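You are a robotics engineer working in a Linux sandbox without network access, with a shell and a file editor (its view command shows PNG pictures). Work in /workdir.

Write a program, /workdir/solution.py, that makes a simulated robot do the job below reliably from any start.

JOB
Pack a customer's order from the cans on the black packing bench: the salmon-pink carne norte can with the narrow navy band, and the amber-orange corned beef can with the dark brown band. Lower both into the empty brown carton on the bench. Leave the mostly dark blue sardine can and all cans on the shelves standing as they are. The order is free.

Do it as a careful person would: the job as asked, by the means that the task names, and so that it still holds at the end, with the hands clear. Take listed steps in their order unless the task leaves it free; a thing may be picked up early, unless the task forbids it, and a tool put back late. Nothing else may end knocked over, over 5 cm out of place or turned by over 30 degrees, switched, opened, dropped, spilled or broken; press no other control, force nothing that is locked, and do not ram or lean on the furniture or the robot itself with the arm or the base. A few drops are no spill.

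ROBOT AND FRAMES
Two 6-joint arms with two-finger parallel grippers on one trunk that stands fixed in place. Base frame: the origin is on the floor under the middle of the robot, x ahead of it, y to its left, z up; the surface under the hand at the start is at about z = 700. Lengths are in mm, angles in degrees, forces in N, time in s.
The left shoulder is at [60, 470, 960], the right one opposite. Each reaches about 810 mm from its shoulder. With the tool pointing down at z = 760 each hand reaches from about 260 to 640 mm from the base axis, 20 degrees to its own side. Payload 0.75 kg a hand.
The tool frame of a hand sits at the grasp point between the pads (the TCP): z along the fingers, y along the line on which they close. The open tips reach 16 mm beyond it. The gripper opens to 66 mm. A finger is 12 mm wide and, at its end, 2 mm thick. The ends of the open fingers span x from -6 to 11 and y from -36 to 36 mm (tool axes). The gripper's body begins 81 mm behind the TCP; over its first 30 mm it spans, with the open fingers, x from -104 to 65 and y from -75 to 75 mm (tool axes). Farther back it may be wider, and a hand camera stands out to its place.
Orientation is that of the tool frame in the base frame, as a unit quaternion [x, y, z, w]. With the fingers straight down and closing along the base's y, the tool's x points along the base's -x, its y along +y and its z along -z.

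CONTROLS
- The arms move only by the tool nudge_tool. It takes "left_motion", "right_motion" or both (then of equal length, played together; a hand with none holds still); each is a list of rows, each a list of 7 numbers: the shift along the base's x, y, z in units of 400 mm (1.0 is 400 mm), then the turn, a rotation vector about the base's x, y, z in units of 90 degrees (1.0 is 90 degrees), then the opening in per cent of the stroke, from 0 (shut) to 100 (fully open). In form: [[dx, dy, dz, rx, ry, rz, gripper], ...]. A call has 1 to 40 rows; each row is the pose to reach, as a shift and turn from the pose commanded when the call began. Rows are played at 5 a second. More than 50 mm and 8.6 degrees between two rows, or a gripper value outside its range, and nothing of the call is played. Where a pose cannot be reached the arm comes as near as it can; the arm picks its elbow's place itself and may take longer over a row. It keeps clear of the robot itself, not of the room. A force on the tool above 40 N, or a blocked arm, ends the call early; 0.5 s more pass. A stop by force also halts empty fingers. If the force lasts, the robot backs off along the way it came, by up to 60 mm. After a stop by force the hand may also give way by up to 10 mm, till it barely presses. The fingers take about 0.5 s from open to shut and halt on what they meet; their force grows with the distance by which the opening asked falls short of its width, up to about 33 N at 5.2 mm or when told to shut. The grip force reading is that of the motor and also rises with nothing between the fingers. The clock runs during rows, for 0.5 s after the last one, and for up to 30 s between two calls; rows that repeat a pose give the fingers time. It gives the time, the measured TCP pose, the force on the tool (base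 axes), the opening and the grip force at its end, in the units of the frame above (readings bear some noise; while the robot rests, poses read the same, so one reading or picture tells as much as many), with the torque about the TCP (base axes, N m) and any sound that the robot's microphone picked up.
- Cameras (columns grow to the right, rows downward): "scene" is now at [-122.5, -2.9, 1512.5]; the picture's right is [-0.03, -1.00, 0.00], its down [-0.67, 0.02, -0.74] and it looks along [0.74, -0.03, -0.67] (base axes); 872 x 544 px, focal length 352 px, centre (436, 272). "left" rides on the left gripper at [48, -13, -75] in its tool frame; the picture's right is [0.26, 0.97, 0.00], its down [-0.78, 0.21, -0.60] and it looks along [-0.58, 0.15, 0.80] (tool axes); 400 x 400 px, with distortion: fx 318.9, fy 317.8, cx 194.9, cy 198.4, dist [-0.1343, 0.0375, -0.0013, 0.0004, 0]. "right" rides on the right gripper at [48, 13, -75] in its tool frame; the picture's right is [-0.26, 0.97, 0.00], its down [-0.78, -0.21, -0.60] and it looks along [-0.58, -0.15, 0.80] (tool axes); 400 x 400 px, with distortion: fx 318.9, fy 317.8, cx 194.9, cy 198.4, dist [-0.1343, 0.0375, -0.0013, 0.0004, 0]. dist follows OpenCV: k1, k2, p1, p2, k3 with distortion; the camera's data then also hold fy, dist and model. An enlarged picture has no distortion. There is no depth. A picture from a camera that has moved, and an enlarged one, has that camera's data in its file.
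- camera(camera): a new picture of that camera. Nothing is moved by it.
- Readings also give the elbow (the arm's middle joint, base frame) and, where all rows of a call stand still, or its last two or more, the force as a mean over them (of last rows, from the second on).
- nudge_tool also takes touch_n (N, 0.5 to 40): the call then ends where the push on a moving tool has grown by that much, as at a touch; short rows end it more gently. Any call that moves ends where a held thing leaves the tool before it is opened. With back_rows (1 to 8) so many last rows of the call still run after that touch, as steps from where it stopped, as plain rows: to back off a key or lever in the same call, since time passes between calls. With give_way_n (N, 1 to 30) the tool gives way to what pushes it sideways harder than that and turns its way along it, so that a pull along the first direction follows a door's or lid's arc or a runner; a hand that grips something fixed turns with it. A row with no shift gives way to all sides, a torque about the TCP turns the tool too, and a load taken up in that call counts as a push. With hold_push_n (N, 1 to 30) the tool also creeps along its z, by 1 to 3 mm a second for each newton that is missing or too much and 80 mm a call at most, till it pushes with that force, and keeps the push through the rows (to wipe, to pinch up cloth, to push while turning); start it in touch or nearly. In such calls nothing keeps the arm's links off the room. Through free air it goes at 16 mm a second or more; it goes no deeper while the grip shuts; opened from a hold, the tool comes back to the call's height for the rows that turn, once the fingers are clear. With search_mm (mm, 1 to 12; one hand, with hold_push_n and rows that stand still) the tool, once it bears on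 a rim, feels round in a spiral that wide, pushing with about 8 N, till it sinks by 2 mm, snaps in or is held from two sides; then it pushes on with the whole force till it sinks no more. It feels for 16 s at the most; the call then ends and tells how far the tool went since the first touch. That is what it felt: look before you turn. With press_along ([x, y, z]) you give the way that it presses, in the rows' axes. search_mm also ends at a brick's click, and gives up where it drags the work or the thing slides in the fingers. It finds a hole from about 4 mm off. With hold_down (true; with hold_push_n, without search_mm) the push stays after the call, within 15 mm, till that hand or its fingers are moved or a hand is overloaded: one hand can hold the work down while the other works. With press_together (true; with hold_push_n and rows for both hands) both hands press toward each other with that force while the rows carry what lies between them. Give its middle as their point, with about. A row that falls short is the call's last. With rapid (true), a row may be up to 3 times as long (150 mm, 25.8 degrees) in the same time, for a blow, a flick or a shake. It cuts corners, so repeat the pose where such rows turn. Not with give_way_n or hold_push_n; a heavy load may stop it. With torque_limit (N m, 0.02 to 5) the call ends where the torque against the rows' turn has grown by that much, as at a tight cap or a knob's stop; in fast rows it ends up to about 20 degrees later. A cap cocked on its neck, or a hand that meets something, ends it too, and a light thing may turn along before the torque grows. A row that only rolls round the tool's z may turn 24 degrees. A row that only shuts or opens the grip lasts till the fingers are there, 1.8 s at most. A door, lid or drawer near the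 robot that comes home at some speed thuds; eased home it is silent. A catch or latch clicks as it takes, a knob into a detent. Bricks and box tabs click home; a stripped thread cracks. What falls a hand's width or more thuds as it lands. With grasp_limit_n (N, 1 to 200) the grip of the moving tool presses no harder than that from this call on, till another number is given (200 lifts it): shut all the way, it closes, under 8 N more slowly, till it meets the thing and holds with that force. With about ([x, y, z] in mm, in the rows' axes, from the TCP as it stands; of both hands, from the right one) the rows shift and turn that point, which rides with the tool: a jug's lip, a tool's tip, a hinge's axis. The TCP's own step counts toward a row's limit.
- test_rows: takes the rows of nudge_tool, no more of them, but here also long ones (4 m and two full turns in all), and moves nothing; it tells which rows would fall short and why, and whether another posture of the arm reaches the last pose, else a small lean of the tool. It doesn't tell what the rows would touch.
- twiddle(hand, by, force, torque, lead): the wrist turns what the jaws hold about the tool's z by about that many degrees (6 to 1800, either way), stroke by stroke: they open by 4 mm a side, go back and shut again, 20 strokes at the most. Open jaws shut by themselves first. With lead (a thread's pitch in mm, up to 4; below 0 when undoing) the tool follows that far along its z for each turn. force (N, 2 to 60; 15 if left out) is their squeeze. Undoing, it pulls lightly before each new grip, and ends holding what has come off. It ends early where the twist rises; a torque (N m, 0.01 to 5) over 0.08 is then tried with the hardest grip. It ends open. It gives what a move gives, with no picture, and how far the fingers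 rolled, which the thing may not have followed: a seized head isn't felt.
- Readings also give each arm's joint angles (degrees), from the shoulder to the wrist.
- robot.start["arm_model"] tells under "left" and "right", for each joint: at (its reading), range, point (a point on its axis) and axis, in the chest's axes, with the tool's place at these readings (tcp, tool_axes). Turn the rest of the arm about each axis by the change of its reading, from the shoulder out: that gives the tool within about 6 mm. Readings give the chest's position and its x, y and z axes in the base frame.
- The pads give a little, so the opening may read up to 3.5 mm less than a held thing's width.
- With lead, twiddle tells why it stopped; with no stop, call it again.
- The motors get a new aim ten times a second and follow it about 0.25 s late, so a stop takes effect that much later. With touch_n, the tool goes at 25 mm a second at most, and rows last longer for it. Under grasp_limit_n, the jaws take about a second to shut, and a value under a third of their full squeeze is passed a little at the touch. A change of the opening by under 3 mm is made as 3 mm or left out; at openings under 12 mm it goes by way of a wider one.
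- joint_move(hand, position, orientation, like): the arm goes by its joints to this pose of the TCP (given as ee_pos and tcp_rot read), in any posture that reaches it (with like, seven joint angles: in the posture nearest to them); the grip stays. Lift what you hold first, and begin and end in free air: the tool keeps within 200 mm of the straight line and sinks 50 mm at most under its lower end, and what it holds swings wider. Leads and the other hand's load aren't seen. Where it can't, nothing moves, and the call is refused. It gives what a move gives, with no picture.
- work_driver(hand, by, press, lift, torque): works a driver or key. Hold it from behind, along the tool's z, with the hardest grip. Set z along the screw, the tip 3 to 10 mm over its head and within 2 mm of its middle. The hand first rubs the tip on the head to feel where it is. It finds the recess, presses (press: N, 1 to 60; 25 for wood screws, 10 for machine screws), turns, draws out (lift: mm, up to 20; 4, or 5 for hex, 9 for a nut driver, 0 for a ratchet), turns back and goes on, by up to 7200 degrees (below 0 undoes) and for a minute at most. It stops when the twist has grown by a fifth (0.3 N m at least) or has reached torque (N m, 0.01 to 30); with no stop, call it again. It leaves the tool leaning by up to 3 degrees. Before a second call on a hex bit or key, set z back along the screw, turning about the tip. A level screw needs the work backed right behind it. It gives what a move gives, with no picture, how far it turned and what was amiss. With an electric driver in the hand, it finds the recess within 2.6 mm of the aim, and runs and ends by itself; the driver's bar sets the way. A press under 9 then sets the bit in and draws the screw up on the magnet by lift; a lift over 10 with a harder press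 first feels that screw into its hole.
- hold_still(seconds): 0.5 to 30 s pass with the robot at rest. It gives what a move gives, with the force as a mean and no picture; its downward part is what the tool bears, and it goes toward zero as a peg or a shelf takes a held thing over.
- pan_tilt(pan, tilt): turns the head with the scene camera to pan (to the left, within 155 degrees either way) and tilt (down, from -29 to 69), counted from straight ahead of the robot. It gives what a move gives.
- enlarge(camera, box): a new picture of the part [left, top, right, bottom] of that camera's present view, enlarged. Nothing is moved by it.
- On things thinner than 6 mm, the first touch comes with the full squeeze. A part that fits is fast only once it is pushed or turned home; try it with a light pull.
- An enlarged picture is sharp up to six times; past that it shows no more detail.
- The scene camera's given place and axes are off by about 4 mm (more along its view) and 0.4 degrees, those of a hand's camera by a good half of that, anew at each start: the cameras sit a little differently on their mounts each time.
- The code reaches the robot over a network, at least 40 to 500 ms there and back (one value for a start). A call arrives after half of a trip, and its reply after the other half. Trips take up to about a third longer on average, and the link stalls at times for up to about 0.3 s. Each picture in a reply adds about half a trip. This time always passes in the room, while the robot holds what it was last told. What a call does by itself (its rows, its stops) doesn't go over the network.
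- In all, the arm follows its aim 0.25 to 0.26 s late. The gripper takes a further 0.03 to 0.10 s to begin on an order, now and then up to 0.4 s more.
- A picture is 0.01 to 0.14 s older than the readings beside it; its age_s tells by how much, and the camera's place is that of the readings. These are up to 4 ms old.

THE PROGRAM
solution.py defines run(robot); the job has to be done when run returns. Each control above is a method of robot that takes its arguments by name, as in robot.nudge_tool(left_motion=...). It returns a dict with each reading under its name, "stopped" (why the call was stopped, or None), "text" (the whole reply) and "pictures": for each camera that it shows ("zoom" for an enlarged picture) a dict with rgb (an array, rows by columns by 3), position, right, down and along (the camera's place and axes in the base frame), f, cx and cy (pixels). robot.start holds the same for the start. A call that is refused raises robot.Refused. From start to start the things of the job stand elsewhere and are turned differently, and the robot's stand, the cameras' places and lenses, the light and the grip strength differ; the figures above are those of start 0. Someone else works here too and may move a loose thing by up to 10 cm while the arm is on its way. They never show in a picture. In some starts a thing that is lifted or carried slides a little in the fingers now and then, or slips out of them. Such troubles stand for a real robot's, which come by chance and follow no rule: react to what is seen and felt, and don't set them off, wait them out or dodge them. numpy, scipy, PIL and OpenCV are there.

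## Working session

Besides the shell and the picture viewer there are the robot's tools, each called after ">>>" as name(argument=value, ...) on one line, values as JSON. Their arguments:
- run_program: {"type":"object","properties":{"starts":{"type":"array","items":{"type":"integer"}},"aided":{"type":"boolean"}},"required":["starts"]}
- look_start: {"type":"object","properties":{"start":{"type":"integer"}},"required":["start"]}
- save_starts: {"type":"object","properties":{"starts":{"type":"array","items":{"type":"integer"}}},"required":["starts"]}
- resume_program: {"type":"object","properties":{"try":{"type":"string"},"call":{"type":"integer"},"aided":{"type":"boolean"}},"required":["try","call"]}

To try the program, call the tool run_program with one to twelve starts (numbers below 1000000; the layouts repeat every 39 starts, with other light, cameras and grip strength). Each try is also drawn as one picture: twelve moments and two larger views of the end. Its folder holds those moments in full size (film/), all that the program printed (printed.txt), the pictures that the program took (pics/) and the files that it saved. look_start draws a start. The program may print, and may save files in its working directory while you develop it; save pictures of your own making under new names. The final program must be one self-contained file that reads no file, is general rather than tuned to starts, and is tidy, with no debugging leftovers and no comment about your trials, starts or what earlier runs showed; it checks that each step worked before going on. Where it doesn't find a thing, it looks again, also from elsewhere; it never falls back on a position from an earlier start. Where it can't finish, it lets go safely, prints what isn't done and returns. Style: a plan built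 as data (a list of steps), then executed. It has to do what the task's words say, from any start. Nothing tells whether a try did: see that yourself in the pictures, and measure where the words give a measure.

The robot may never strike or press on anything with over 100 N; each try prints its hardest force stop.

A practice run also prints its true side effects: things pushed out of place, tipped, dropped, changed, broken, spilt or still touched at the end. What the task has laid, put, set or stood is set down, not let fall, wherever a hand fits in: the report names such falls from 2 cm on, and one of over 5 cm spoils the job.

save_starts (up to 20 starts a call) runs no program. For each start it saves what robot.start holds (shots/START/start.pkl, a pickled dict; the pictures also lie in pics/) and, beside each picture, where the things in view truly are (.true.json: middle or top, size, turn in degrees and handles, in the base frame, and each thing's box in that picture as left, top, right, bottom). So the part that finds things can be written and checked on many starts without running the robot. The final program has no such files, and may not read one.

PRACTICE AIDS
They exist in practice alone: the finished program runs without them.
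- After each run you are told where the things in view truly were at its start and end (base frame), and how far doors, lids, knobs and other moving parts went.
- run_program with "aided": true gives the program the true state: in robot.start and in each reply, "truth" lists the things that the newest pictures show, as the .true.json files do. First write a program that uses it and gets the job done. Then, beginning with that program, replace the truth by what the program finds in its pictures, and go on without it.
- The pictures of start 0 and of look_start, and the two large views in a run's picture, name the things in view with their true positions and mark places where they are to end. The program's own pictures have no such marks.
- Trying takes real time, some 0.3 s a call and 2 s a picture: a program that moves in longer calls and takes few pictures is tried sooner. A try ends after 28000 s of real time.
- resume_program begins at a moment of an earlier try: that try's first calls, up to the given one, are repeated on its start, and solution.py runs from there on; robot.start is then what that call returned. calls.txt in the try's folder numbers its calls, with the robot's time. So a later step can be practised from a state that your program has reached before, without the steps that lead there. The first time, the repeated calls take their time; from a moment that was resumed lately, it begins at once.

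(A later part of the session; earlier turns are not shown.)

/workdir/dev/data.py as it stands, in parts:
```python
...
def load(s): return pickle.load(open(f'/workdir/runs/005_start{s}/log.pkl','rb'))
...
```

View /workdir/pics/b.png

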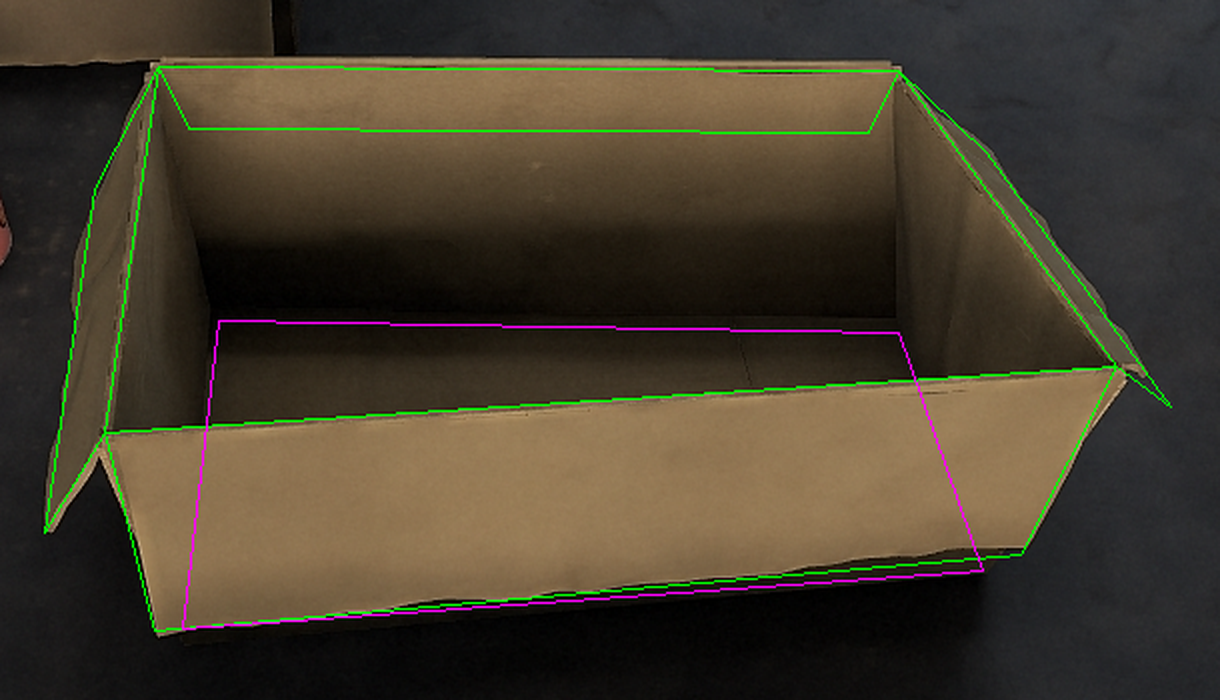

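View /workdir/pics/a.png

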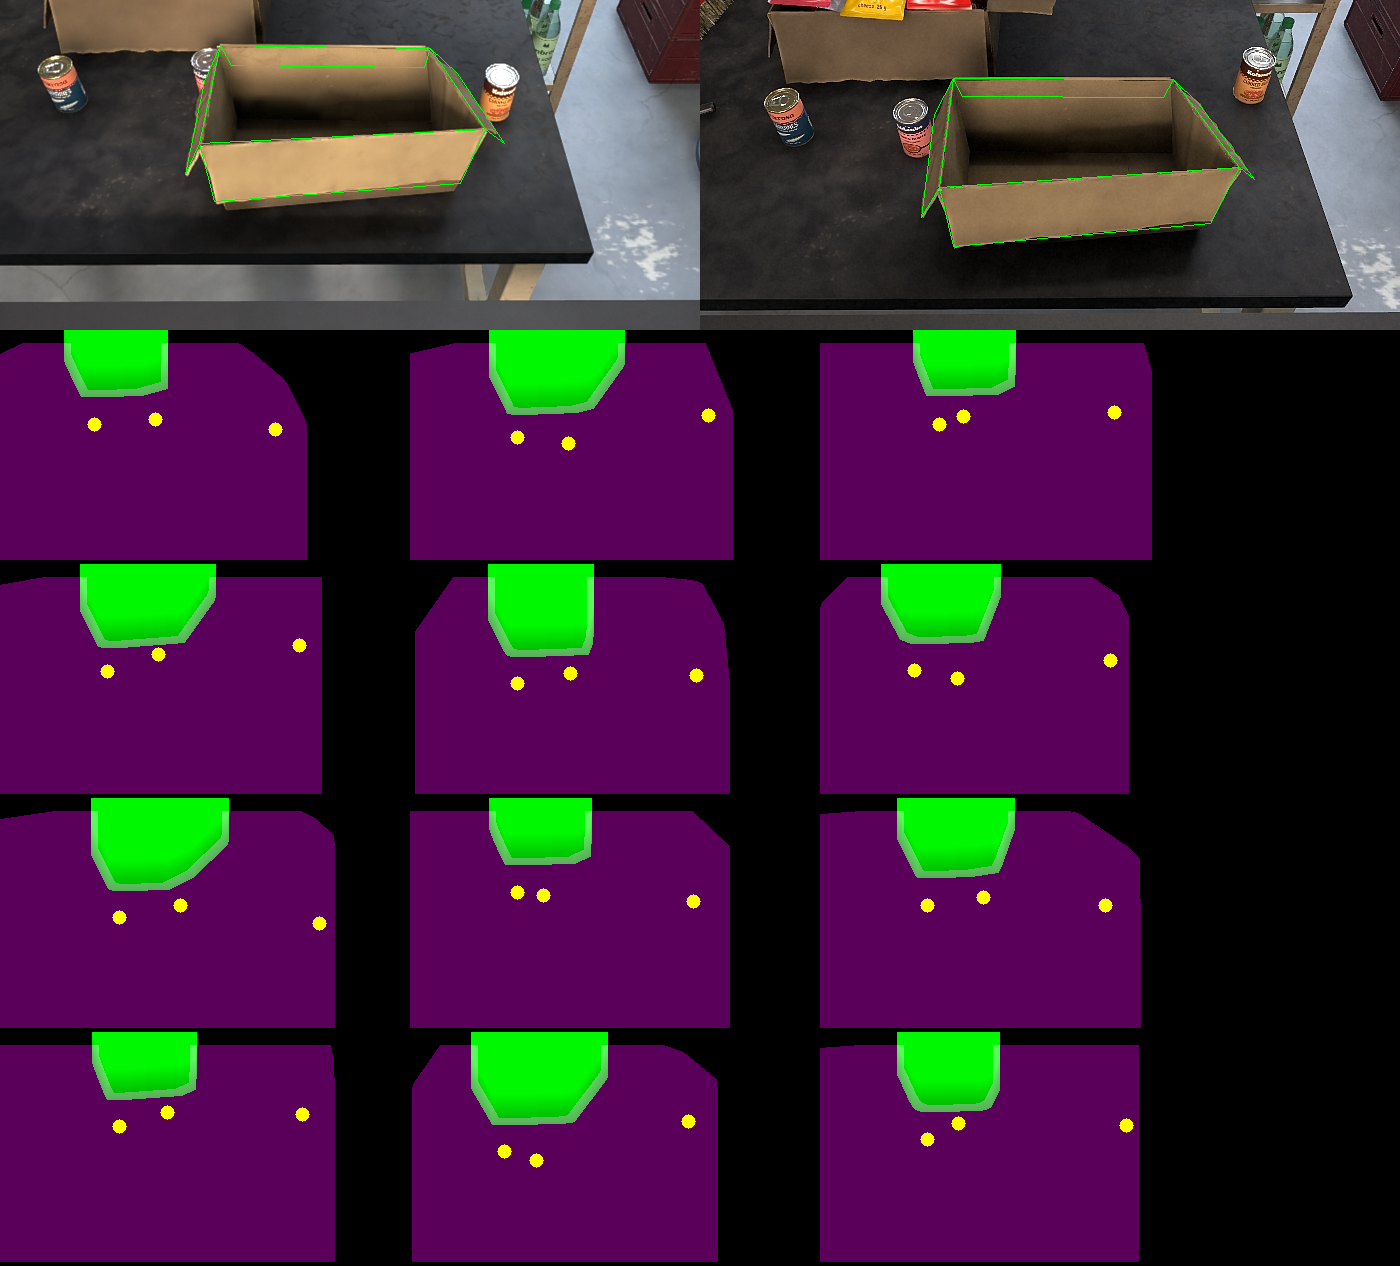

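```bash
cd /workdir; ls; ls dev parts runs | head -80; cat build.sh; cat parts/1_head.py
```

```text
build.sh
dev
mont.py
parts
pics
runs
shots
solution.py
start0
tab.py
dev:
col.py
collect1.py
data.py
explore_head.py
geo.py
t1.py
t2.py
t3.py

parts:
1_head.py
2_vision.py

runs:
002_start1
003_start0
004_start0
005_start1
005_start11
005_start12
005_start13
005_start15
005_start18
005_start19
005_start2
005_start3
005_start5
005_start6
005_start9
cd /workdir; cat parts/[0-9]*.py > solution.py
"""Pack the carne norte can and the corned beef can into the empty carton.

The head camera finds the carton, the cans and what stands near them. A small
planner picks a grip that also fits into the carton. The hand camera guides the
fingers round the can and watches it until it stands on the carton's floor.
Lengths are in mm and angles in degrees, in the base frame unless told otherwise.
"""
import math
from dataclasses import dataclass, replace

import cv2
import numpy as np
from scipy.optimize import least_squares
from scipy.spatial.transform import Rotation

UP = np.array([0.0, 0.0, 1.0])

# ------------------------------------------------------------------ the things

BENCH_Z = 700.0
WORK_AREA = ((200.0, 830.0), (-680.0, 760.0))

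CAN_RADIUS = 26.5
CAN_HEIGHT = 88.0
SEAM_HEIGHT = 3.0
CARNE_NORTE = "carne norte can"
CORNED_BEEF = "corned beef can"
SARDINES = "sardine can"
ORDER = (CARNE_NORTE, CORNED_BEEF)
# Colour of each label's main part and of the band under the lid.
LABELS = {CARNE_NORTE: ("salmon", "navy"), CORNED_BEEF: ("amber", "brown"), SARDINES: ("teal", "salmon")}

# The carton about the middle of its floor: back left, back right, front right, front left.
FLOOR_Z = BENCH_Z + 4.0
RIM_Z = BENCH_Z + 173.0
CARTON_RIM = np.array([[68.0, 173.0], [68.0, -138.0], [-87.0, -201.0], [-119.0, 169.0]])
CARTON_FLOOR = np.array([[68.0, 166.0], [64.0, -160.0], [-68.0, -182.0], [-99.0, 164.0]])
# The lower edges of the back, right, front and left flap, which hang down outside.
CARTON_HEMS = np.array([[[104.0, 173.0, 797.0], [104.0, -138.0, 797.0]],
                        [[84.0, -188.0, 805.0], [-55.0, -243.0, 805.0]],
                        [[-116.0, -176.0, 790.0], [-152.0, 158.0, 790.0]],
                        [[-112.0, 205.0, 795.0], [68.0, 211.0, 795.0]]])

# Colours as log(red / green) and log(blue / green) in white light, and their spread.
COLOURS = {
    "grey": (-0.01, -0.02, 0.09),
    "card": (0.17, -0.37, 0.07),
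    "salmon": (0.53, -0.16, 0.11),
    "navy": (-0.05, 0.34, 0.11),
    "amber": (0.39, -0.64, 0.11),
    "brown": (0.74, -0.47, 0.13),
    "teal": (-0.52, 0.20, 0.15),
}


def unit(vector):
    return vector / (np.linalg.norm(vector, axis=-1, keepdims=True) + 1e-9)


def grid(*axes):
    """All combinations of the given values, one to a row."""
    return np.stack(np.meshgrid(*axes, indexing="ij"), -1).reshape(-1, len(axes)).astype(float)


def level(heading):
    """Level unit vectors that point along the given headings."""
    angle = np.radians(heading)
    return np.stack([np.cos(angle), np.sin(angle), np.zeros_like(angle)], -1)


def heading_of(vector):
    return np.degrees(np.arctan2(vector[..., 1], vector[..., 0]))


def angle_between(a, b):
    return math.degrees(math.acos(np.clip(unit(a) @ unit(b), -1.0, 1.0)))


def turn_onto(a, b):
    """The smallest rotation that turns one direction onto another."""
    return Rotation.from_rotvec(unit(np.cross(a, b)) * angle_between(a, b), degrees=True)


def about_up(angle):
    return Rotation.from_euler("z", angle, degrees=True)


@dataclass
class Can:
    centre: np.ndarray
    axis: np.ndarray  # from the base to the lid
    score: float = 0.0

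    @property
    def lid(self):
        return self.centre + self.axis * CAN_HEIGHT / 2

    @property
    def standing(self):
        return abs(self.axis[2]) > 0.7

    @property
    def lowest(self):
        rise = abs(self.axis[2])
        return self.centre[2] - rise * CAN_HEIGHT / 2 - math.sqrt(max(1.0 - rise ** 2, 0.0)) * CAN_RADIUS

    def surface(self):
        """Points all over the can."""
        across = unit(np.cross(self.axis, [0.6, 0.64, 0.48]))
        turn, radius, along = grid(np.radians(np.arange(0, 360, 22.5)), [CAN_RADIUS], np.linspace(-0.5, 0.5, 7)).T
        ring = np.outer(np.cos(turn), across) + np.outer(np.sin(turn), np.cross(self.axis, across))
        return self.centre + radius[:, None] * ring + np.outer(along * CAN_HEIGHT, self.axis)


@dataclass
class Carton:
    middle: np.ndarray
    yaw: float
    score: float = 0.0

    def place(self, points):
        """From the carton's own frame to the base frame; heights stay as they are."""
        turned = about_up(self.yaw).apply(points.reshape(-1, 3))
        return (turned + [*self.middle, 0.0]).reshape(points.shape)

    def holds(self, point):
        rim = self.place(np.c_[CARTON_RIM, np.zeros(4)])[:, :2].astype(np.float32)
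        return cv2.pointPolygonTest(rim, (float(point[0]), float(point[1])), True) > 10.0


def panels(lower_edges):
    """Quadrilaterals that hang from the four sides of the carton's rim."""
    rim = np.c_[CARTON_RIM, np.full(4, RIM_Z)]
    return np.array([[rim[i], rim[(i + 1) % 4], edge[1], edge[0]] for i, edge in enumerate(lower_edges)])


CARTON_WALLS = panels([[[*CARTON_FLOOR[j % 4], BENCH_Z] for j in (i, i + 1)] for i in range(4)])
CARTON_FLAPS = panels(CARTON_HEMS)
CARTON_PANELS = np.concatenate([CARTON_WALLS, CARTON_FLAPS])


@dataclass
class Pose:
    position: np.ndarray
    rotation: Rotation

    def shifted(self, offset):
        """The pose moved along the base's axes."""
        return Pose(self.position + offset, self.rotation)

    def backed(self, offset):
        """The pose moved along its own axes."""
        return self.shifted(self.rotation.apply(offset))

    def into_tool(self, can):
        inverse = self.rotation.inv()
        return Can(inverse.apply(can.centre - self.position), inverse.apply(can.axis), can.score)

    def from_tool(self, can):
        return Can(self.position + self.rotation.apply(can.centre), self.rotation.apply(can.axis), can.score)
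```

```bash
cd /workdir; cat parts/2_vision.py
```

```text
# ---------------------------------------------------------------------- seeing

class View:
    """A picture with its camera."""

    def __init__(self, picture, tint=(0.0, 0.0)):
        self.rgb = np.asarray(picture["rgb"], np.float32)
        self.position = np.asarray(picture["position"], float)
        self.axes = np.array([picture["right"], picture["down"], picture["along"]], float)
        self.focal = np.array([picture["f"], picture.get("fy", picture["f"])], float)
        self.centre = np.array([picture["cx"], picture["cy"]], float)
        self.distortion = np.asarray(picture.get("dist", np.zeros(5)), float)
        self.size = np.array(self.rgb.shape[1::-1])
        log = np.log(cv2.GaussianBlur(self.rgb, (0, 0), 0.8) + 4.0)
        self.brightness = log.max(-1)
        self.raw_chroma = log[..., [0, 2]] - log[..., [1]]
        self.balance(tint)

    def balance(self, tint):
        """Take the light's tint off, and rate each pixel against each colour."""
        self.tint = np.asarray(tint, np.float32)
        chroma = self.raw_chroma - self.tint
        fits = {name: np.exp(-0.5 * ((chroma - np.float32([r, b])) ** 2).sum(-1) / spread ** 2)
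                for name, (r, b, spread) in COLOURS.items()}
        total = sum(fits.values()) + 0.02
        self.colour = {name: fit / total for name, fit in fits.items()}
        light = np.clip((self.brightness - 4.2) / 0.5, 0.0, 1.0)
        self.colour["white"] = self.colour["grey"] * light
        self.colour["black"] = self.colour["grey"] * (1.0 - light)
        self.metal = self.brightness - 1.5 * np.linalg.norm(chroma, axis=-1)

    def project(self, points):
        local = (np.asarray(points) - self.position) @ self.axes.T
        flat = np.clip(local[..., :2] / np.maximum(local[..., 2:], 1.0), -3.0, 3.0)
        if self.distortion.any():
            k1, k2, p1, p2, k3 = self.distortion
            x, y = flat[..., 0], flat[..., 1]
            r2 = x * x + y * y
            gain = 1.0 + r2 * (k1 + r2 * (k2 + r2 * k3))
            flat = np.stack([x * gain + 2 * p1 * x * y + p2 * (r2 + 2 * x * x),
                             y * gain + 2 * p2 * x * y + p1 * (r2 + 2 * y * y)], -1)
        return flat * self.focal + self.centre - 0.5

    def shows(self, pixels, margin=1):
        return ((pixels >= margin) & (pixels <= self.size - 1 - margin)).all(-1)

    def sample(self, image, pixels):
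        """The image's values at the pixels, and zero off the picture."""
        flat = pixels.reshape(-1, 2).astype(np.float32)
        padded = np.pad(flat, ((0, -len(flat) % 1024), (0, 0))).reshape(-1, 1024, 2)
        values = cv2.remap(np.asarray(image, np.float32), padded, None, cv2.INTER_LINEAR)
        return values.ravel()[:len(flat)].reshape(pixels.shape[:-1])

    def cover(self, polygons):
        """A mask of the pixels that the convex hulls of the given point sets cover."""
        mask = np.zeros(self.brightness.shape, np.uint8)
        for points in polygons:
            cv2.fillConvexPoly(mask, cv2.convexHull(np.round(self.project(points)).astype(np.int32)), 1)
        return mask.astype(bool)


def climb(rate, start, steps, rounds=4):
    """Improve a set of parameters on ever finer grids; rate takes one set to a row."""
    best, steps = np.asarray(start, float), np.asarray(steps, float)
    offsets = grid(*[(-2, -1, 0, 1, 2) if step else (0,) for step in steps])
    for _ in range(rounds):
        trials = best + offsets * steps
        rates = rate(trials)
        best, steps = trials[rates.argmax()], steps / 2
    return best, float(rates.max())


def bench_tint(view):
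    """The light's tint, taken from the black bench."""
    pixels = view.project(grid(np.arange(300, 700, 10), np.arange(-400, 600, 10), [BENCH_Z]))
    pixels = np.round(pixels[view.shows(pixels)]).astype(int)
    brightness = view.brightness[pixels[:, 1], pixels[:, 0]]
    dark = pixels[brightness <= np.median(brightness)]
    return np.median(view.raw_chroma[dark[:, 1], dark[:, 0]], axis=0)


def card_tint(view, carton):
    """The light's tint, taken from the carton's bright front flap."""
    flap = view.cover([carton.place(CARTON_FLAPS[2])]) & (view.colour["card"] > 0.3)
    if flap.sum() < 100:
        return view.tint
    return np.median(view.raw_chroma[flap], axis=0) - COLOURS["card"][:2]


def find_carton(view, near=None):
    """Fit the outline of the rim and the flaps to the card-coloured pixels."""
    card = view.colour["card"] * np.clip((view.brightness - 3.6) / 0.5, 0.0, 1.0)
    share = np.linspace(0.04, 0.96, 24)[:, None]
    back, right, front, left = CARTON_FLAPS
    # Edges with card on one side and the bench or the carton's dark inside on the other.
    edges = [(back[0], back[1]), (right[3], right[2]), (front[0], front[3]), (front[3], front[2]),
             (front[2], front[1]), (left[3], left[2])]
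    outline = np.concatenate([a + share * (b - a) for a, b in edges])
    onward = np.concatenate([np.repeat([unit(b - a)], len(share), 0) for a, b in edges])
    rim = front[0] + share * (front[1] - front[0])
    faces = np.concatenate([front[0] + share * (front[1] - front[0]) + (front[3] - front[0]) / 2,
                            back[0] + share * (back[1] - back[0]) - 25.0 * UP])

    def pixels_of(poses, points):
        along = level(poses[:, 2])[:, None]
        placed = points[:, :1] * along + points[:, 1:2] * np.cross(UP, along) + points[:, 2:] * UP
        return view.project(placed + np.c_[poses[:, :2], np.zeros(len(poses))][:, None])

    def rate(poses, image, shade, reach):
        at = pixels_of(poses, outline)
        tangent = unit(pixels_of(poses, outline + onward) - at)
        inward = reach * np.stack([-tangent[..., 1], tangent[..., 0]], -1)
        contrast = (view.sample(image, at + inward) - view.sample(image, at - inward)).mean(-1)
        at, down = pixels_of(poses, rim), np.array([0.0, reach])
        lip = np.clip(view.sample(shade, at + down) - view.sample(shade, at - down), -0.8, 0.8).mean(-1)
        return contrast + 0.3 * lip + 0.5 * view.sample(image, pixels_of(poses, faces)).mean(-1)

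    def rater(blur):
        width = blur * view.focal[0] / 900.0
        image, shade = (cv2.GaussianBlur(np.float32(layer), (0, 0), width) for layer in (card, view.brightness))
        return lambda poses: rate(poses, image, shade, 1.3 * width)

    if near is None:
        poses = grid(np.arange(280, 680, 16), np.arange(-320, 321, 16), np.arange(-36, 37, 6))
    else:
        poses = [*near.middle, near.yaw] + grid(np.arange(-120, 121, 12), np.arange(-120, 121, 12), np.arange(-24, 25, 6))
    coarse = rater(10.0)
    pose, _ = climb(coarse, poses[coarse(poses).argmax()], (6, 6, 2), rounds=2)
    pose, score = climb(rater(3.0), pose, (3, 3, 1))
    return Carton(pose[:2], pose[2], score)


class BenchMap:
    """Where the bench is, and how high other cartons with their goods rise on it."""

    CELL = 4.0
    CORNER = np.array([60.0, -780.0])
    SHAPE = (230, 410)

    def __init__(self, view, carton):
        cells = np.c_[grid(*map(np.arange, self.SHAPE)) * self.CELL + self.CORNER, np.zeros(np.prod(self.SHAPE))]
        cells = cells.reshape(*self.SHAPE, 3)
        packing = cv2.dilate(np.uint8(view.cover(carton.place(CARTON_PANELS))), np.ones((9, 9), np.uint8))

        def seen(image, height):
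            return view.sample(image, view.project(cells + height * UP))

        def patches(mask, width):
            mask = cv2.morphologyEx(np.uint8(mask), cv2.MORPH_OPEN, np.ones((width, width), np.uint8))
            count, labels = cv2.connectedComponents(mask)
            return sorted((labels == label for label in range(1, count)), key=np.sum, reverse=True)

        def hull(mask):
            filled = np.zeros(self.SHAPE, np.uint8)
            return cv2.fillConvexPoly(filled, cv2.convexHull(cv2.findNonZero(np.uint8(mask))), 1) > 0

        brightness = seen(view.brightness, BENCH_Z)
        grey = (seen(view.colour["grey"], BENCH_Z) > 0.5) & (cells[..., 0] > 300) & (cells[..., 0] < 900)
        dark = grey & (brightness < np.median(brightness[grey]) + 0.3)
        hidden = seen(packing, BENCH_Z) > 0.5
        bench = hull(patches(dark | hidden, 7)[0] & dark)
        bench = np.maximum.accumulate(bench[::-1], axis=0)[::-1]

        # A flap's hem hangs a little above the bench; goods are heaped up behind the front edge.
        hem = BENCH_Z + 20.0
        card = (seen(view.colour["card"], hem) > 0.6) & (seen(view.brightness, hem) > 4.0)
        self.heights = np.zeros(self.SHAPE, np.float32)
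        for patch in patches(card & (seen(packing, hem) < 0.5) & bench, 11):
            if patch.sum() * self.CELL ** 2 > 6000:
                block = np.maximum.accumulate(hull(patch), axis=0)
                heap = np.minimum(RIM_Z + 0.6 * self.CELL * block.cumsum(axis=0), RIM_Z + 75.0)
                self.heights = np.maximum(self.heights, heap * block)
        widen = np.ones((15, 15), np.uint8)
        self.free = (cv2.dilate(np.uint8(bench), widen) > 0) & (cv2.erode(self.heights, widen) == 0)

    @classmethod
    def index(cls, points):
        cells = np.round((points[..., :2] - cls.CORNER) / cls.CELL).astype(int)
        return np.clip(cells[..., 0], 0, cls.SHAPE[0] - 1), np.clip(cells[..., 1], 0, cls.SHAPE[1] - 1)


def behind_carton(view, carton, points):
    """Which points a wall or a flap of the carton hides from the camera."""
    rays = points - view.position
    hidden = np.zeros(points.shape[:-1], bool)
    for a, b, c, d in carton.place(CARTON_PANELS):
        for corners in ((a, b, c), (a, c, d)):
            weights = rays @ np.linalg.inv(np.array(corners) - view.position)
            hidden |= (weights > 0).all(-1) & (weights.sum(-1) > 1.0)
    return hidden


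def can_patches(eye, centres, axes):
    """Points on what the eye sees of cans in the given poses: body, band, end, and just beside them."""
    to_eye = eye - centres
    along = (to_eye * axes).sum(-1, keepdims=True)
    facing = unit(to_eye - along * axes)
    beside = np.cross(axes, facing)
    frames = np.stack([facing, beside, axes], 1)

    def side(heights):
        turn, height = grid(np.radians([-60, -40, -20, 0, 20, 40, 60]), heights).T
        return np.c_[CAN_RADIUS * np.cos(turn), CAN_RADIUS * np.sin(turn), height]

    turn, radius = grid(np.radians(np.arange(0, 360, 36)), [12.0, 22.0]).T
    disc = np.c_[radius * np.cos(turn), radius * np.sin(turn), np.zeros_like(turn)]
    margin = grid([0.0], [-CAN_RADIUS - 7, CAN_RADIUS + 7], np.linspace(-36, 36, 7))
    body, band, end, rest = (centres[:, None] + points @ frames
                             for points in (side([-37, -27, -17, -7, 3, 11]), side([24, 31, 38]), disc, margin))
    return body, band, end + (np.sign(along) * axes * CAN_HEIGHT / 2)[:, None], rest


def can_rater(view, name, carton, distance):
    """A function that tells how well cans in given poses explain the picture, about 1 at best."""
    main, band = (view.colour[colour] for colour in LABELS[name])
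    white, black, card = (view.colour[colour] for colour in ("white", "black", "card"))
    evidence = [1.4 * main + 0.55 * white - 0.4 - 0.3 * black,
                1.4 * band + 0.6 * white - 0.4 - 0.3 * main,
                white + 0.3 * black - 0.4 - 0.5 * (main + band + card),
                -(main + band)]
    evidence = [cv2.GaussianBlur(image, (0, 0), 2.0 * view.focal[0] / distance) for image in evidence]
    weights = (0.5, 0.35, 0.3, 0.3)

    def rate(centres, axes):
        total = 0.0
        for points, image, weight in zip(can_patches(view.position, centres, axes), evidence, weights):
            pixels = view.project(points)
            visible = view.shows(pixels) & ~behind_carton(view, carton, points)
            total = total + weight * (view.sample(image, pixels) * visible).mean(-1) / (0.25 + 0.75 * visible.mean(-1))
        return total

    return rate


def resting(poses, standing):
    """Centres and axes of cans that stand, or lie, at poses given as x, y and heading."""
    height = BENCH_Z + (CAN_HEIGHT / 2 if standing else CAN_RADIUS)
    centres = np.c_[poses[:, :2], np.full(len(poses), height)]
    return centres, np.tile(UP, (len(poses), 1)) if standing else level(poses[:, 2])


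def spots_round(point, reach):
    span = np.arange(-reach, reach + 0.1, 6.0)
    return point[:2] + grid(span, span)


def find_cans(view, name, carton, spots):
    """The standing or lying cans at the spots that best explain the label's colours, best first."""
    distance = np.linalg.norm(np.r_[spots.mean(0), BENCH_Z + CAN_HEIGHT / 2] - view.position)
    rate = can_rater(view, name, carton, distance)
    label = cv2.GaussianBlur(sum(view.colour[colour] for colour in LABELS[name]), (0, 0), 5.0 * view.focal[0] / distance)
    found = []
    for standing, heights, headings, stride in ((True, (15, 40, 75), [0], 1), (False, (35,), range(0, 360, 20), 3)):
        seen = np.max([view.sample(label, view.project(np.c_[spots, np.full(len(spots), BENCH_Z + height)]))
                       for height in heights], axis=0)
        likely = spots[seen > 0.08][::stride]
        if not len(likely):
            continue
        poses = np.concatenate([np.c_[likely, np.full(len(likely), heading)] for heading in headings])
        rates = rate(*resting(poses, standing))
        for _ in range(3):
            if rates.max() <= 0.0:
                break
            start = poses[rates.argmax()]
            rates[np.linalg.norm(poses[:, :2] - start[:2], axis=1) < 50.0] = -1.0
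            pose, score = climb(lambda trials: rate(*resting(trials, standing)), start, (4, 4, 0 if standing else 6))
            found.append(Can(*(part[0] for part in resting(pose[None], standing)), score))
    return sorted(found, key=lambda can: -can.score)


def fit_lid(view, can, reach=14.0, tilt=6.0):
    """Measure a can from the outline of its bright lid, near where it is expected.

    The score of the result is the share of the outline that was found.
    """
    sight = unit(can.lid - view.position)
    sideways = unit(np.cross(sight, can.axis + [1e-3, 0.0, 0.0]))
    shifts = np.array([sideways, np.cross(sight, sideways), sight])
    toward = np.cross(sideways, can.axis)
    turn = np.radians(np.arange(0, 360, 6.0))
    spokes = np.outer(np.cos(turn), toward) + np.outer(np.sin(turn), sideways)
    # On the camera's side the bright outline is the lower edge of the seam.
    near_side = spokes @ (view.position - can.lid) > CAN_RADIUS
    drop = np.outer(np.where(near_side, SEAM_HEIGHT, 0.5), can.axis)
    scale = view.focal[0] / np.linalg.norm(can.lid - view.position)

    def outline(lid, lean=(0.0, 0.0)):
        tilted = Rotation.from_rotvec(lean[0] * sideways + lean[1] * toward, degrees=True)
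        return view.project(lid[..., None, :] + tilted.apply(CAN_RADIUS * spokes - drop)), tilted

    def normals(pixels):
        tangent = unit(np.roll(pixels, -1, -2) - np.roll(pixels, 1, -2))
        normal = np.stack([tangent[..., 1], -tangent[..., 0]], -1)
        return normal * np.sign((normal * (pixels - pixels.mean(-2, keepdims=True))).sum(-1, keepdims=True))

    soft = cv2.GaussianBlur(view.metal, (0, 0), 1.1 * scale)

    def rate(offsets):
        pixels, _ = outline(can.lid + offsets @ shifts)
        outward = 2.0 * scale * normals(pixels)
        step = np.clip(view.sample(soft, pixels - outward) - view.sample(soft, pixels + outward), -0.7, 0.7)
        return (step * view.shows(pixels + outward)).mean(-1)

    span = np.arange(-reach, reach + 0.1, 2.0)
    offsets = grid(span, span, np.linspace(-reach, reach, 5))
    offset, _ = climb(rate, offsets[rate(offsets).argmax()], (1, 1, 3), rounds=2)

    fit = np.r_[offset, 0.0, 0.0]
    for window in (2.5, 1.5, 1.0):
        pixels, _ = outline(can.lid + fit[:3] @ shifts, fit[3:])
        outward = normals(pixels)
        runs = np.linspace(-window, window, 25) * scale
        rays = pixels[:, None] + runs[:, None] * outward[:, None]
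        half = max(0.5 * scale, 1.0) * outward[:, None]
        step = view.sample(view.metal, rays - half) - view.sample(view.metal, rays + half)
        edges = rays[np.arange(len(rays)), step.argmax(-1)]
        good = (step.max(-1) > 0.15) & view.shows(rays, 2).all(-1)

        def misses(values):
            moved, _ = outline(can.lid + values[:3] @ shifts, values[3:])
            return ((moved - edges) * outward).sum(-1) / scale

        def cost(values):
            return np.r_[misses(values)[good] / 0.3, values[:3] / (3 * reach), values[3:] / tilt]

        fit = least_squares(cost, fit, loss="cauchy", f_scale=1.5).x
    axis = outline(can.lid, fit[3:])[1].apply(can.axis)
    found = float((good & (np.abs(misses(fit)) < 0.5)).mean())
    return Can(can.lid + fit[:3] @ shifts - axis * CAN_HEIGHT / 2, axis, found)
```

```bash
cd /workdir; cat dev/data.py dev/t1.py dev/t2.py dev/t3.py dev/explore_head.py mont.py
```

```text
import pickle,numpy as np
np.set_printoptions(suppress=True,linewidth=200,precision=2)
S=[1,2,3,5,6,9,11,12,13,15,18,19]
def load(s): return pickle.load(open(f'/workdir/runs/005_start{s}/log.pkl','rb'))
def truth(r): return {t['name']+('_top' if 'top' in t else ''):t for t in r['truth']}
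def pic(r): return list(r['pictures'].values())[0]
import sys,time; sys.path[:0]=['dev','.']
from data import *; from solution import *
from PIL import Image
out=[];maps=[]
for s in S:
    L=load(s); a=[r for t,r in L if t=='area'][0]; T=truth(a); t0=time.time()
    v=View(pic(a)); v.balance(bench_tint(v)); t1=v.tint; c=find_carton(v); v.balance(card_tint(v,c)); c=find_carton(v,c)
    o=np.array(T['can carton_top']['top']); B=BenchMap(v,c)
    print(s,'carton',c.middle-o[:2],round(c.yaw,1),round(c.score,2),end=' | ')
    im=pic(a)['rgb'].copy()
    for q in c.place(CARTON_FLAPS): cv2.polylines(im,[np.round(v.project(q)).astype(np.int32)],True,(0,255,0),1)
    sp=grid(np.arange(*WORK_AREA[0],6),np.arange(*WORK_AREA[1],6)); sp=sp[B.free[B.index(sp)]]
    m=np.dstack([B.free*90,np.clip(B.heights-700,0,255),B.free*90]).astype(np.uint8)
    for n in LABELS:
        ks=find_cans(v,n,c,sp); k=ks[0]; tr=np.array(T[n]['centre']) if n in T else o+[114,456,40]
        other=[x.score for x in ks if np.linalg.norm(x.centre-tr)>70]; ly=[x.score for x in ks if not x.standing]
        print((k.centre-tr).round()[:2],'S' if k.standing else 'L','%.2f (far %.2f, lying %.2f)'%(k.score,max(other+[0]),max(ly+[0])),end=' ')
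        z=[r for t,r in L if t=='zoom '+n]
        if z:
            w=View(pic(z[0]),v.tint); ks=find_cans(w,n,c,spots_round(tr,30)); f=fit_lid(w,ks[0],reach=8,tilt=0.5); print('Z',(ks[0].centre-tr).round()[:2],'%.2f/%.2f'%(ks[0].score,max([x.score for x in ks if not x.standing]+[0])),(f.centre-tr).round(),round(f.score,2),end=' | ')
        cv2.circle(m,(int(B.index(tr)[1]),int(B.index(tr)[0])),7,(255,255,0),-1)
    print(round(time.time()-t0,1)); out.append(im[130:460,100:800]); maps.append(m[::-1,::-1])
Image.fromarray(np.vstack([np.hstack(out[0:2])]+[np.pad(np.hstack(maps[i:i+3]),((0,4),(0,1400-1230),(0,0))) for i in (0,3,6,9)])).save('pics/a.png')
import sys,time; sys.path[:0]=['dev','.']
from data import *; from solution import *
from PIL import Image
out=[]; pts={}; corners=[]
for s in S:
    L=load(s); a=[r for t,r in L if t=='area'][0]
    v=View(pic(a)); v.balance(bench_tint(v)); c=find_carton(v); v.balance(card_tint(v,c)); tint=v.tint
    ref=np.median(v.brightness[v.cover([c.place(CARTON_FLAP_PANELS[2])])])
    for t,r in L:
        if t[:4] not in('zoom','hand'): continue
        n=t[5:]; T=truth(r); w=View(pic(r),tint); k0=Can(np.array(T[n]['centre']),UP); t0=time.time()
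        k=fit_lid(w,k0,reach=20); dt=time.time()-t0
        d=k.lid-k0.lid; sight=unit(k0.lid-w.position)
        if t[:4]=='hand': print(s,n[:5],'d',d.round(1),'depth',round(d@sight,1),'/',round(np.linalg.norm(k0.lid-w.position)),'tilt',np.degrees(k.axis[:2]).round(1),round(k.score,2))
        if k.score>0.5:
            for nm,P in zip(['body','band','lid'],can_patches(w.position,k.centre[None],k.axis[None])):
                q=w.project(P[0]); q=np.round(q[w.shows(q)]).astype(int)
                pts.setdefault((t[:4],n[:5],nm),[]).append(np.c_[w.raw_chroma[q[:,1],q[:,0]]-tint,w.brightness[q[:,1],q[:,0]]-ref])
        if t[:4]=='hand':
            im=pic(r)['rgb'].copy(); u=unit(np.cross(k.axis,[1,0,0])); A=np.radians(np.arange(0,360,10))
            for q in w.project(k.lid+26.5*(np.outer(np.cos(A),u)+np.outer(np.sin(A),np.cross(k.axis,u)))): cv2.circle(im,tuple(np.round(q).astype(int)),1,(0,255,0),-1)
            out.append(im[:200,100:320])
Image.fromarray(np.vstack([np.hstack(out[i:i+8]) for i in range(0,48,8)])).save('pics/a.png')
ims=[]
for cam in('zoom','hand'):
  row=[]
  for n in('carne','corne'):
    for ax in (1,2):
        im=np.full((400,400,3),255,np.uint8)
        for g in np.arange(-1,1.6,.5): cv2.line(im,(int(130+g*160),0),(int(130+g*160),400),(200,200,200) if g else (0,0,0)); cv2.line(im,(0,int(160-g*160+0)),(400,int(160-g*160)),(200,200,200) if g else (0,0,0))
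        for nm,col in zip(['body','band','lid'],[(255,0,0),(0,0,255),(0,160,0)]):
            for p in np.concatenate(pts[cam,n,nm]): cv2.circle(im,(int(130+p[0]*160),int(160-p[ax]*160)),1,col,-1)
        row.append(im)
  ims.append(np.hstack(row))
Image.fromarray(np.vstack(ims)).save('pics/b.png')
import sys,time; sys.path[:0]=['dev','.']
from data import *; from solution import *
from PIL import Image
L=pickle.load(open('runs/003_start0/log.pkl','rb')); p=pic([r for t,r in L if t=='zoom'][2]); v=View(p,(0.02,0.0)); c=find_carton(v,Carton(np.array([436,-26.]),0)); print(c)
im=p['rgb'].copy()
for q in c.place(CARTON_FLAPS): cv2.polylines(im,[np.round(v.project(q)).astype(np.int32)],True,(0,255,0),1)
for q in c.place(CARTON_WALLS): cv2.polylines(im,[np.round(v.project(q[2:])).astype(np.int32)],True,(255,0,255),1)
Image.fromarray(im[90:440,130:740]).resize((1220,700),Image.LANCZOS).save('pics/b.png')
import numpy as np, pickle, math
from scipy.spatial.transform import Rotation as Rot
SH={'left':np.array([60,470,960.]),'right':np.array([60,-470,960.])}
def frame(az,lean):
    """tool frame: fingers lean outward along azimuth az"""
    return Rot.from_euler('z',az,degrees=True)*Rot.from_euler('y',180-lean,degrees=True)
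class B:
    def __init__(s,robot):
        s.r=robot; s.last=robot.start; s.grip={'left':100,'right':100}; s.log=[]
    def pose(s,h): return np.array(s.last[h+'_ee_pos']),Rot.from_quat(s.last[h+'_tcp_rot'])
    def keep(s,tag,r):
        s.log.append((tag,r)); return r
    def move(s,goals,step=30,turn=7,hold=1,**kw):
        n=1; D={}
        for h,(p,R) in goals.items():
            p0,R0=s.pose(h); d=np.array(p)-p0; w=(R*R0.inv()).as_rotvec(degrees=True)
            D[h]=(d,w); n=max(n,math.ceil(np.linalg.norm(d)/step),math.ceil(np.linalg.norm(w)/turn))
        a={h+'_motion':[[*(d*min(1,(i+1)/n)/400),*(w*min(1,(i+1)/n)/90),s.grip[h]] for i in range(n+hold)] for h,(d,w) in D.items()}
        r=s.r.nudge_tool(**a,**kw); s.last=r
        for h,(p,R) in goals.items():
            p1,R1=s.pose(h)
            print(h,'t',r['clock'],'goal',np.round(p),'err',np.round(p1-p,1),np.round((R1*R.inv()).as_rotvec(degrees=True),1),'F',r[h+'_ft_force'],'w',r[h+'_gripper_width'],r[h+'_gripper_force'],'J',r[h+'_joint angles'],r['stopped'],list(r.get('pictures',{})))
        return s.keep('move',r)
    def save(s): pickle.dump(s.log,open('log.pkl','wb'))
def project(c,P):
    d=np.asarray(P,float)-c['position']; z=d@c['along']
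    return np.stack([c['cx']+c['f']*(d@c['right'])/z,c['cy']+c['f']*(d@c['down'])/z],-1)
import sys
from PIL import Image
out,cols,scale=sys.argv[1],int(sys.argv[2]),float(sys.argv[3])
ims=[Image.open(f).convert('RGB') for f in sys.argv[4:]]
ims=[i.resize((int(i.width*scale),int(i.height*scale)),Image.LANCZOS) for i in ims]
w=max(i.width for i in ims);h=max(i.height for i in ims)
W=Image.new('RGB',(w*cols,h*((len(ims)+cols-1)//cols)))
for k,i in enumerate(ims): W.paste(i,(w*(k%cols),h*(k//cols)))
W.save(out)
```

View /workdir/start0/pics/000_scene.png

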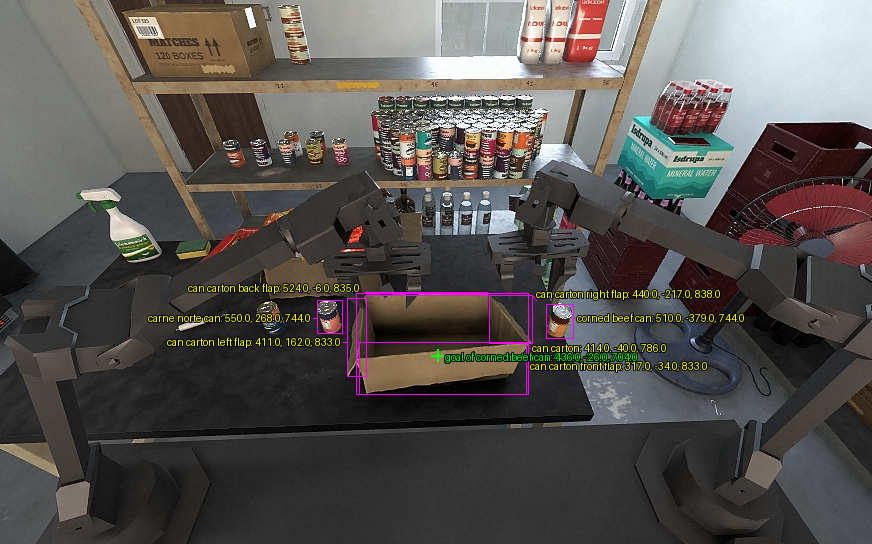

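```bash
cd /workdir; python dev/t1.py; python - <<'E'
import sys; sys.path[:0]=['dev']
from data import *
L=load(1); a=[r for t,r in L if t=='area'][0]
for t in a['truth']: print(t)
E
```

```text
1 carton [6.12 1.25] -1.4 1.1 | [-288. -618.] L 0.25 (far 0.25, lying 0.25) Z [6. 4.] 0.31/0.00 [ 29.  13. -21.] 0.6 | [10.  3.] S 0.47 (far 0.00, lying 0.24) Z [5. 5.] 0.59/0.29 [ 16.   2. -10.] 0.85 | [4. 6.] S 0.28 (far 0.26, lying 0.21) 2.1
2 carton [-7.5 -6. ] -0.4 1.27 | [-10.  -4.] S 0.60 (far 0.11, lying 0.28) Z [-11.  -5.] 0.64/0.28 [-6. -4. -7.] 0.95 | [-8. -8.] S 0.51 (far 0.27, lying 0.27) Z [-8. -7.] 0.61/0.28 [-5. -7. -2.] 0.78 | [ 171. -828.] L 0.26 (far 0.26, lying 0.26) 2.5
3 carton [8.38 1.88] -1.6 1.08 | [10.  8.] S 0.65 (far 0.03, lying 0.35) Z [10.  6.] 0.66/0.36 [ 9.  6. -0.] 1.0 | [8. 3.] S 0.48 (far 0.27, lying 0.27) Z [6. 4.] 0.63/0.35 [14.  0. -7.] 0.9 | [ 223. -840.] L 0.16 (far 0.16, lying 0.16) 2.5
5 carton [-4.25 -6.12] -0.1 1.16 | [-7. -8.] S 0.65 (far 0.12, lying 0.36) Z [-9. -8.] 0.66/0.41 [  2.  -4. -13.] 1.0 | [-4. -5.] S 0.43 (far 0.30, lying 0.30) Z [-8. -3.] 0.51/0.24 [ 10. -10. -17.] 0.87 | [ 183. -843.] L 0.27 (far 0.27, lying 0.27) 2.4
6 carton [ 3.75 -4.5 ] -0.5 1.24 | [ 2. -2.] S 0.70 (far 0.17, lying 0.35) Z [ 2. -3.] 0.75/0.36 [ 5. -2. -5.] 0.97 | [ 5. -2.] S 0.42 (far 0.13, lying 0.21) Z [ 2. -0.] 0.55/0.28 [ 12.  -4. -12.] 0.95 | [-0. -4.] S 0.25 (far 0.18, lying 0.15) 3.9
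9 carton [ 0.38 -2.88] -0.5 1.19 | [3. 0.] S 0.72 (far 0.16, lying 0.32) Z [2. 0.] 0.74/0.30 [ 7.  2. -6.] 1.0 | [ 6. -6.] S 0.37 (far 0.10, lying 0.10) Z [ 1. -2.] 0.47/0.16 [ 14.  -7. -11.] 0.83 | [-0.  2.] S 0.28 (far 0.20, lying 0.20) 4.0
11 carton [ 5.62 -2.62] -0.9 1.3 | [ 6. -1.] S 0.50 (far 0.26, lying 0.26) Z [ 6. -2.] 0.47/0.20 [11. -1. -6.] 0.9 | [ 8. -7.] S 0.52 (far 0.05, lying 0.23) Z [ 8. -4.] 0.58/0.24 [ 21. -12. -14.] 0.9 | [ 276. -853.] S 0.23 (far 0.23, lying 0.17) 2.7
12 carton [ 4.62 -0.75] -1.4 1.13 | [6. 4.] S 0.68 (far 0.19, lying 0.31) Z [5. 4.] 0.70/0.29 [2. 2. 2.] 1.0 | [5. 6.] S 0.32 (far 0.00, lying 0.15) Z [2. 5.] 0.45/0.25 [ 9.  2. -5.] 0.95 | [3. 3.] S 0.35 (far 0.13, lying 0.23) 3.3
13 carton [ 4.38 -4.5 ] -0.6 1.26 | [ 5. -2.] S 0.65 (far 0.24, lying 0.36) Z [ 4. -2.] 0.72/0.39 [ 2. -3.  0.] 1.0 | [4. 1.] S 0.47 (far 0.18, lying 0.28) Z [2. 1.] 0.58/0.34 [ 15.  -5. -12.] 0.87 | [  17. -258.] L 0.21 (far 0.21, lying 0.21) 3.1
15 carton [ 8.75 -0.75] -1.0 1.05 | [8. 6.] S 0.68 (far 0.22, lying 0.39) Z [6. 4.] 0.70/0.44 [ 7.  4. -1.] 0.97 | [14. -4.] S 0.55 (far 0.29, lying 0.29) Z [12. -4.] 0.67/0.36 [12. -3.  2.] 0.87 | [ 174. -805.] L 0.29 (far 0.29, lying 0.29) 2.4
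18 carton [5.  1.5] -0.2 1.26 | [2. 2.] S 0.64 (far 0.24, lying 0.27) Z [2. 2.] 0.66/0.24 [ 6.  4. -6.] 0.92 | [6. 2.] S 0.45 (far 0.08, lying 0.15) Z [6. 4.] 0.55/0.19 [ 17.   1. -11.] 0.88 | [-1.  3.] S 0.16 (far 0.14, lying 0.14) 3.2
19 carton [2.88 1.75] -0.4 1.19 | [3. 6.] S 0.58 (far 0.16, lying 0.26) Z [2. 4.] 0.60/0.29 [ 17.  11. -16.] 0.95 | [4. 2.] S 0.42 (far 0.12, lying 0.18) Z [2. 6.] 0.51/0.24 [ 16.  -1. -14.] 0.83 | [-2.  4.] S 0.26 (far 0.22, lying 0.22) 3.5
{'name': 'carne norte can', 'centre': [618.0, 235.0, 744.0], 'size': [53.0, 53.0, 88.0], 'yaw': -118.0, 'tilt': 0, 'foot_top_z': [700.0, 788.0]}
{'name': 'can carton', 'top': [486.0, 24.0, 704.0], 'size': [317.0, 132.0], 'yaw': -90.0}
{'name': 'corned beef can', 'centre': [580.0, -245.0, 744.0], 'size': [53.0, 53.0, 88.0], 'yaw': -80.0, 'tilt': 0, 'foot_top_z': [700.0, 788.0]}
```

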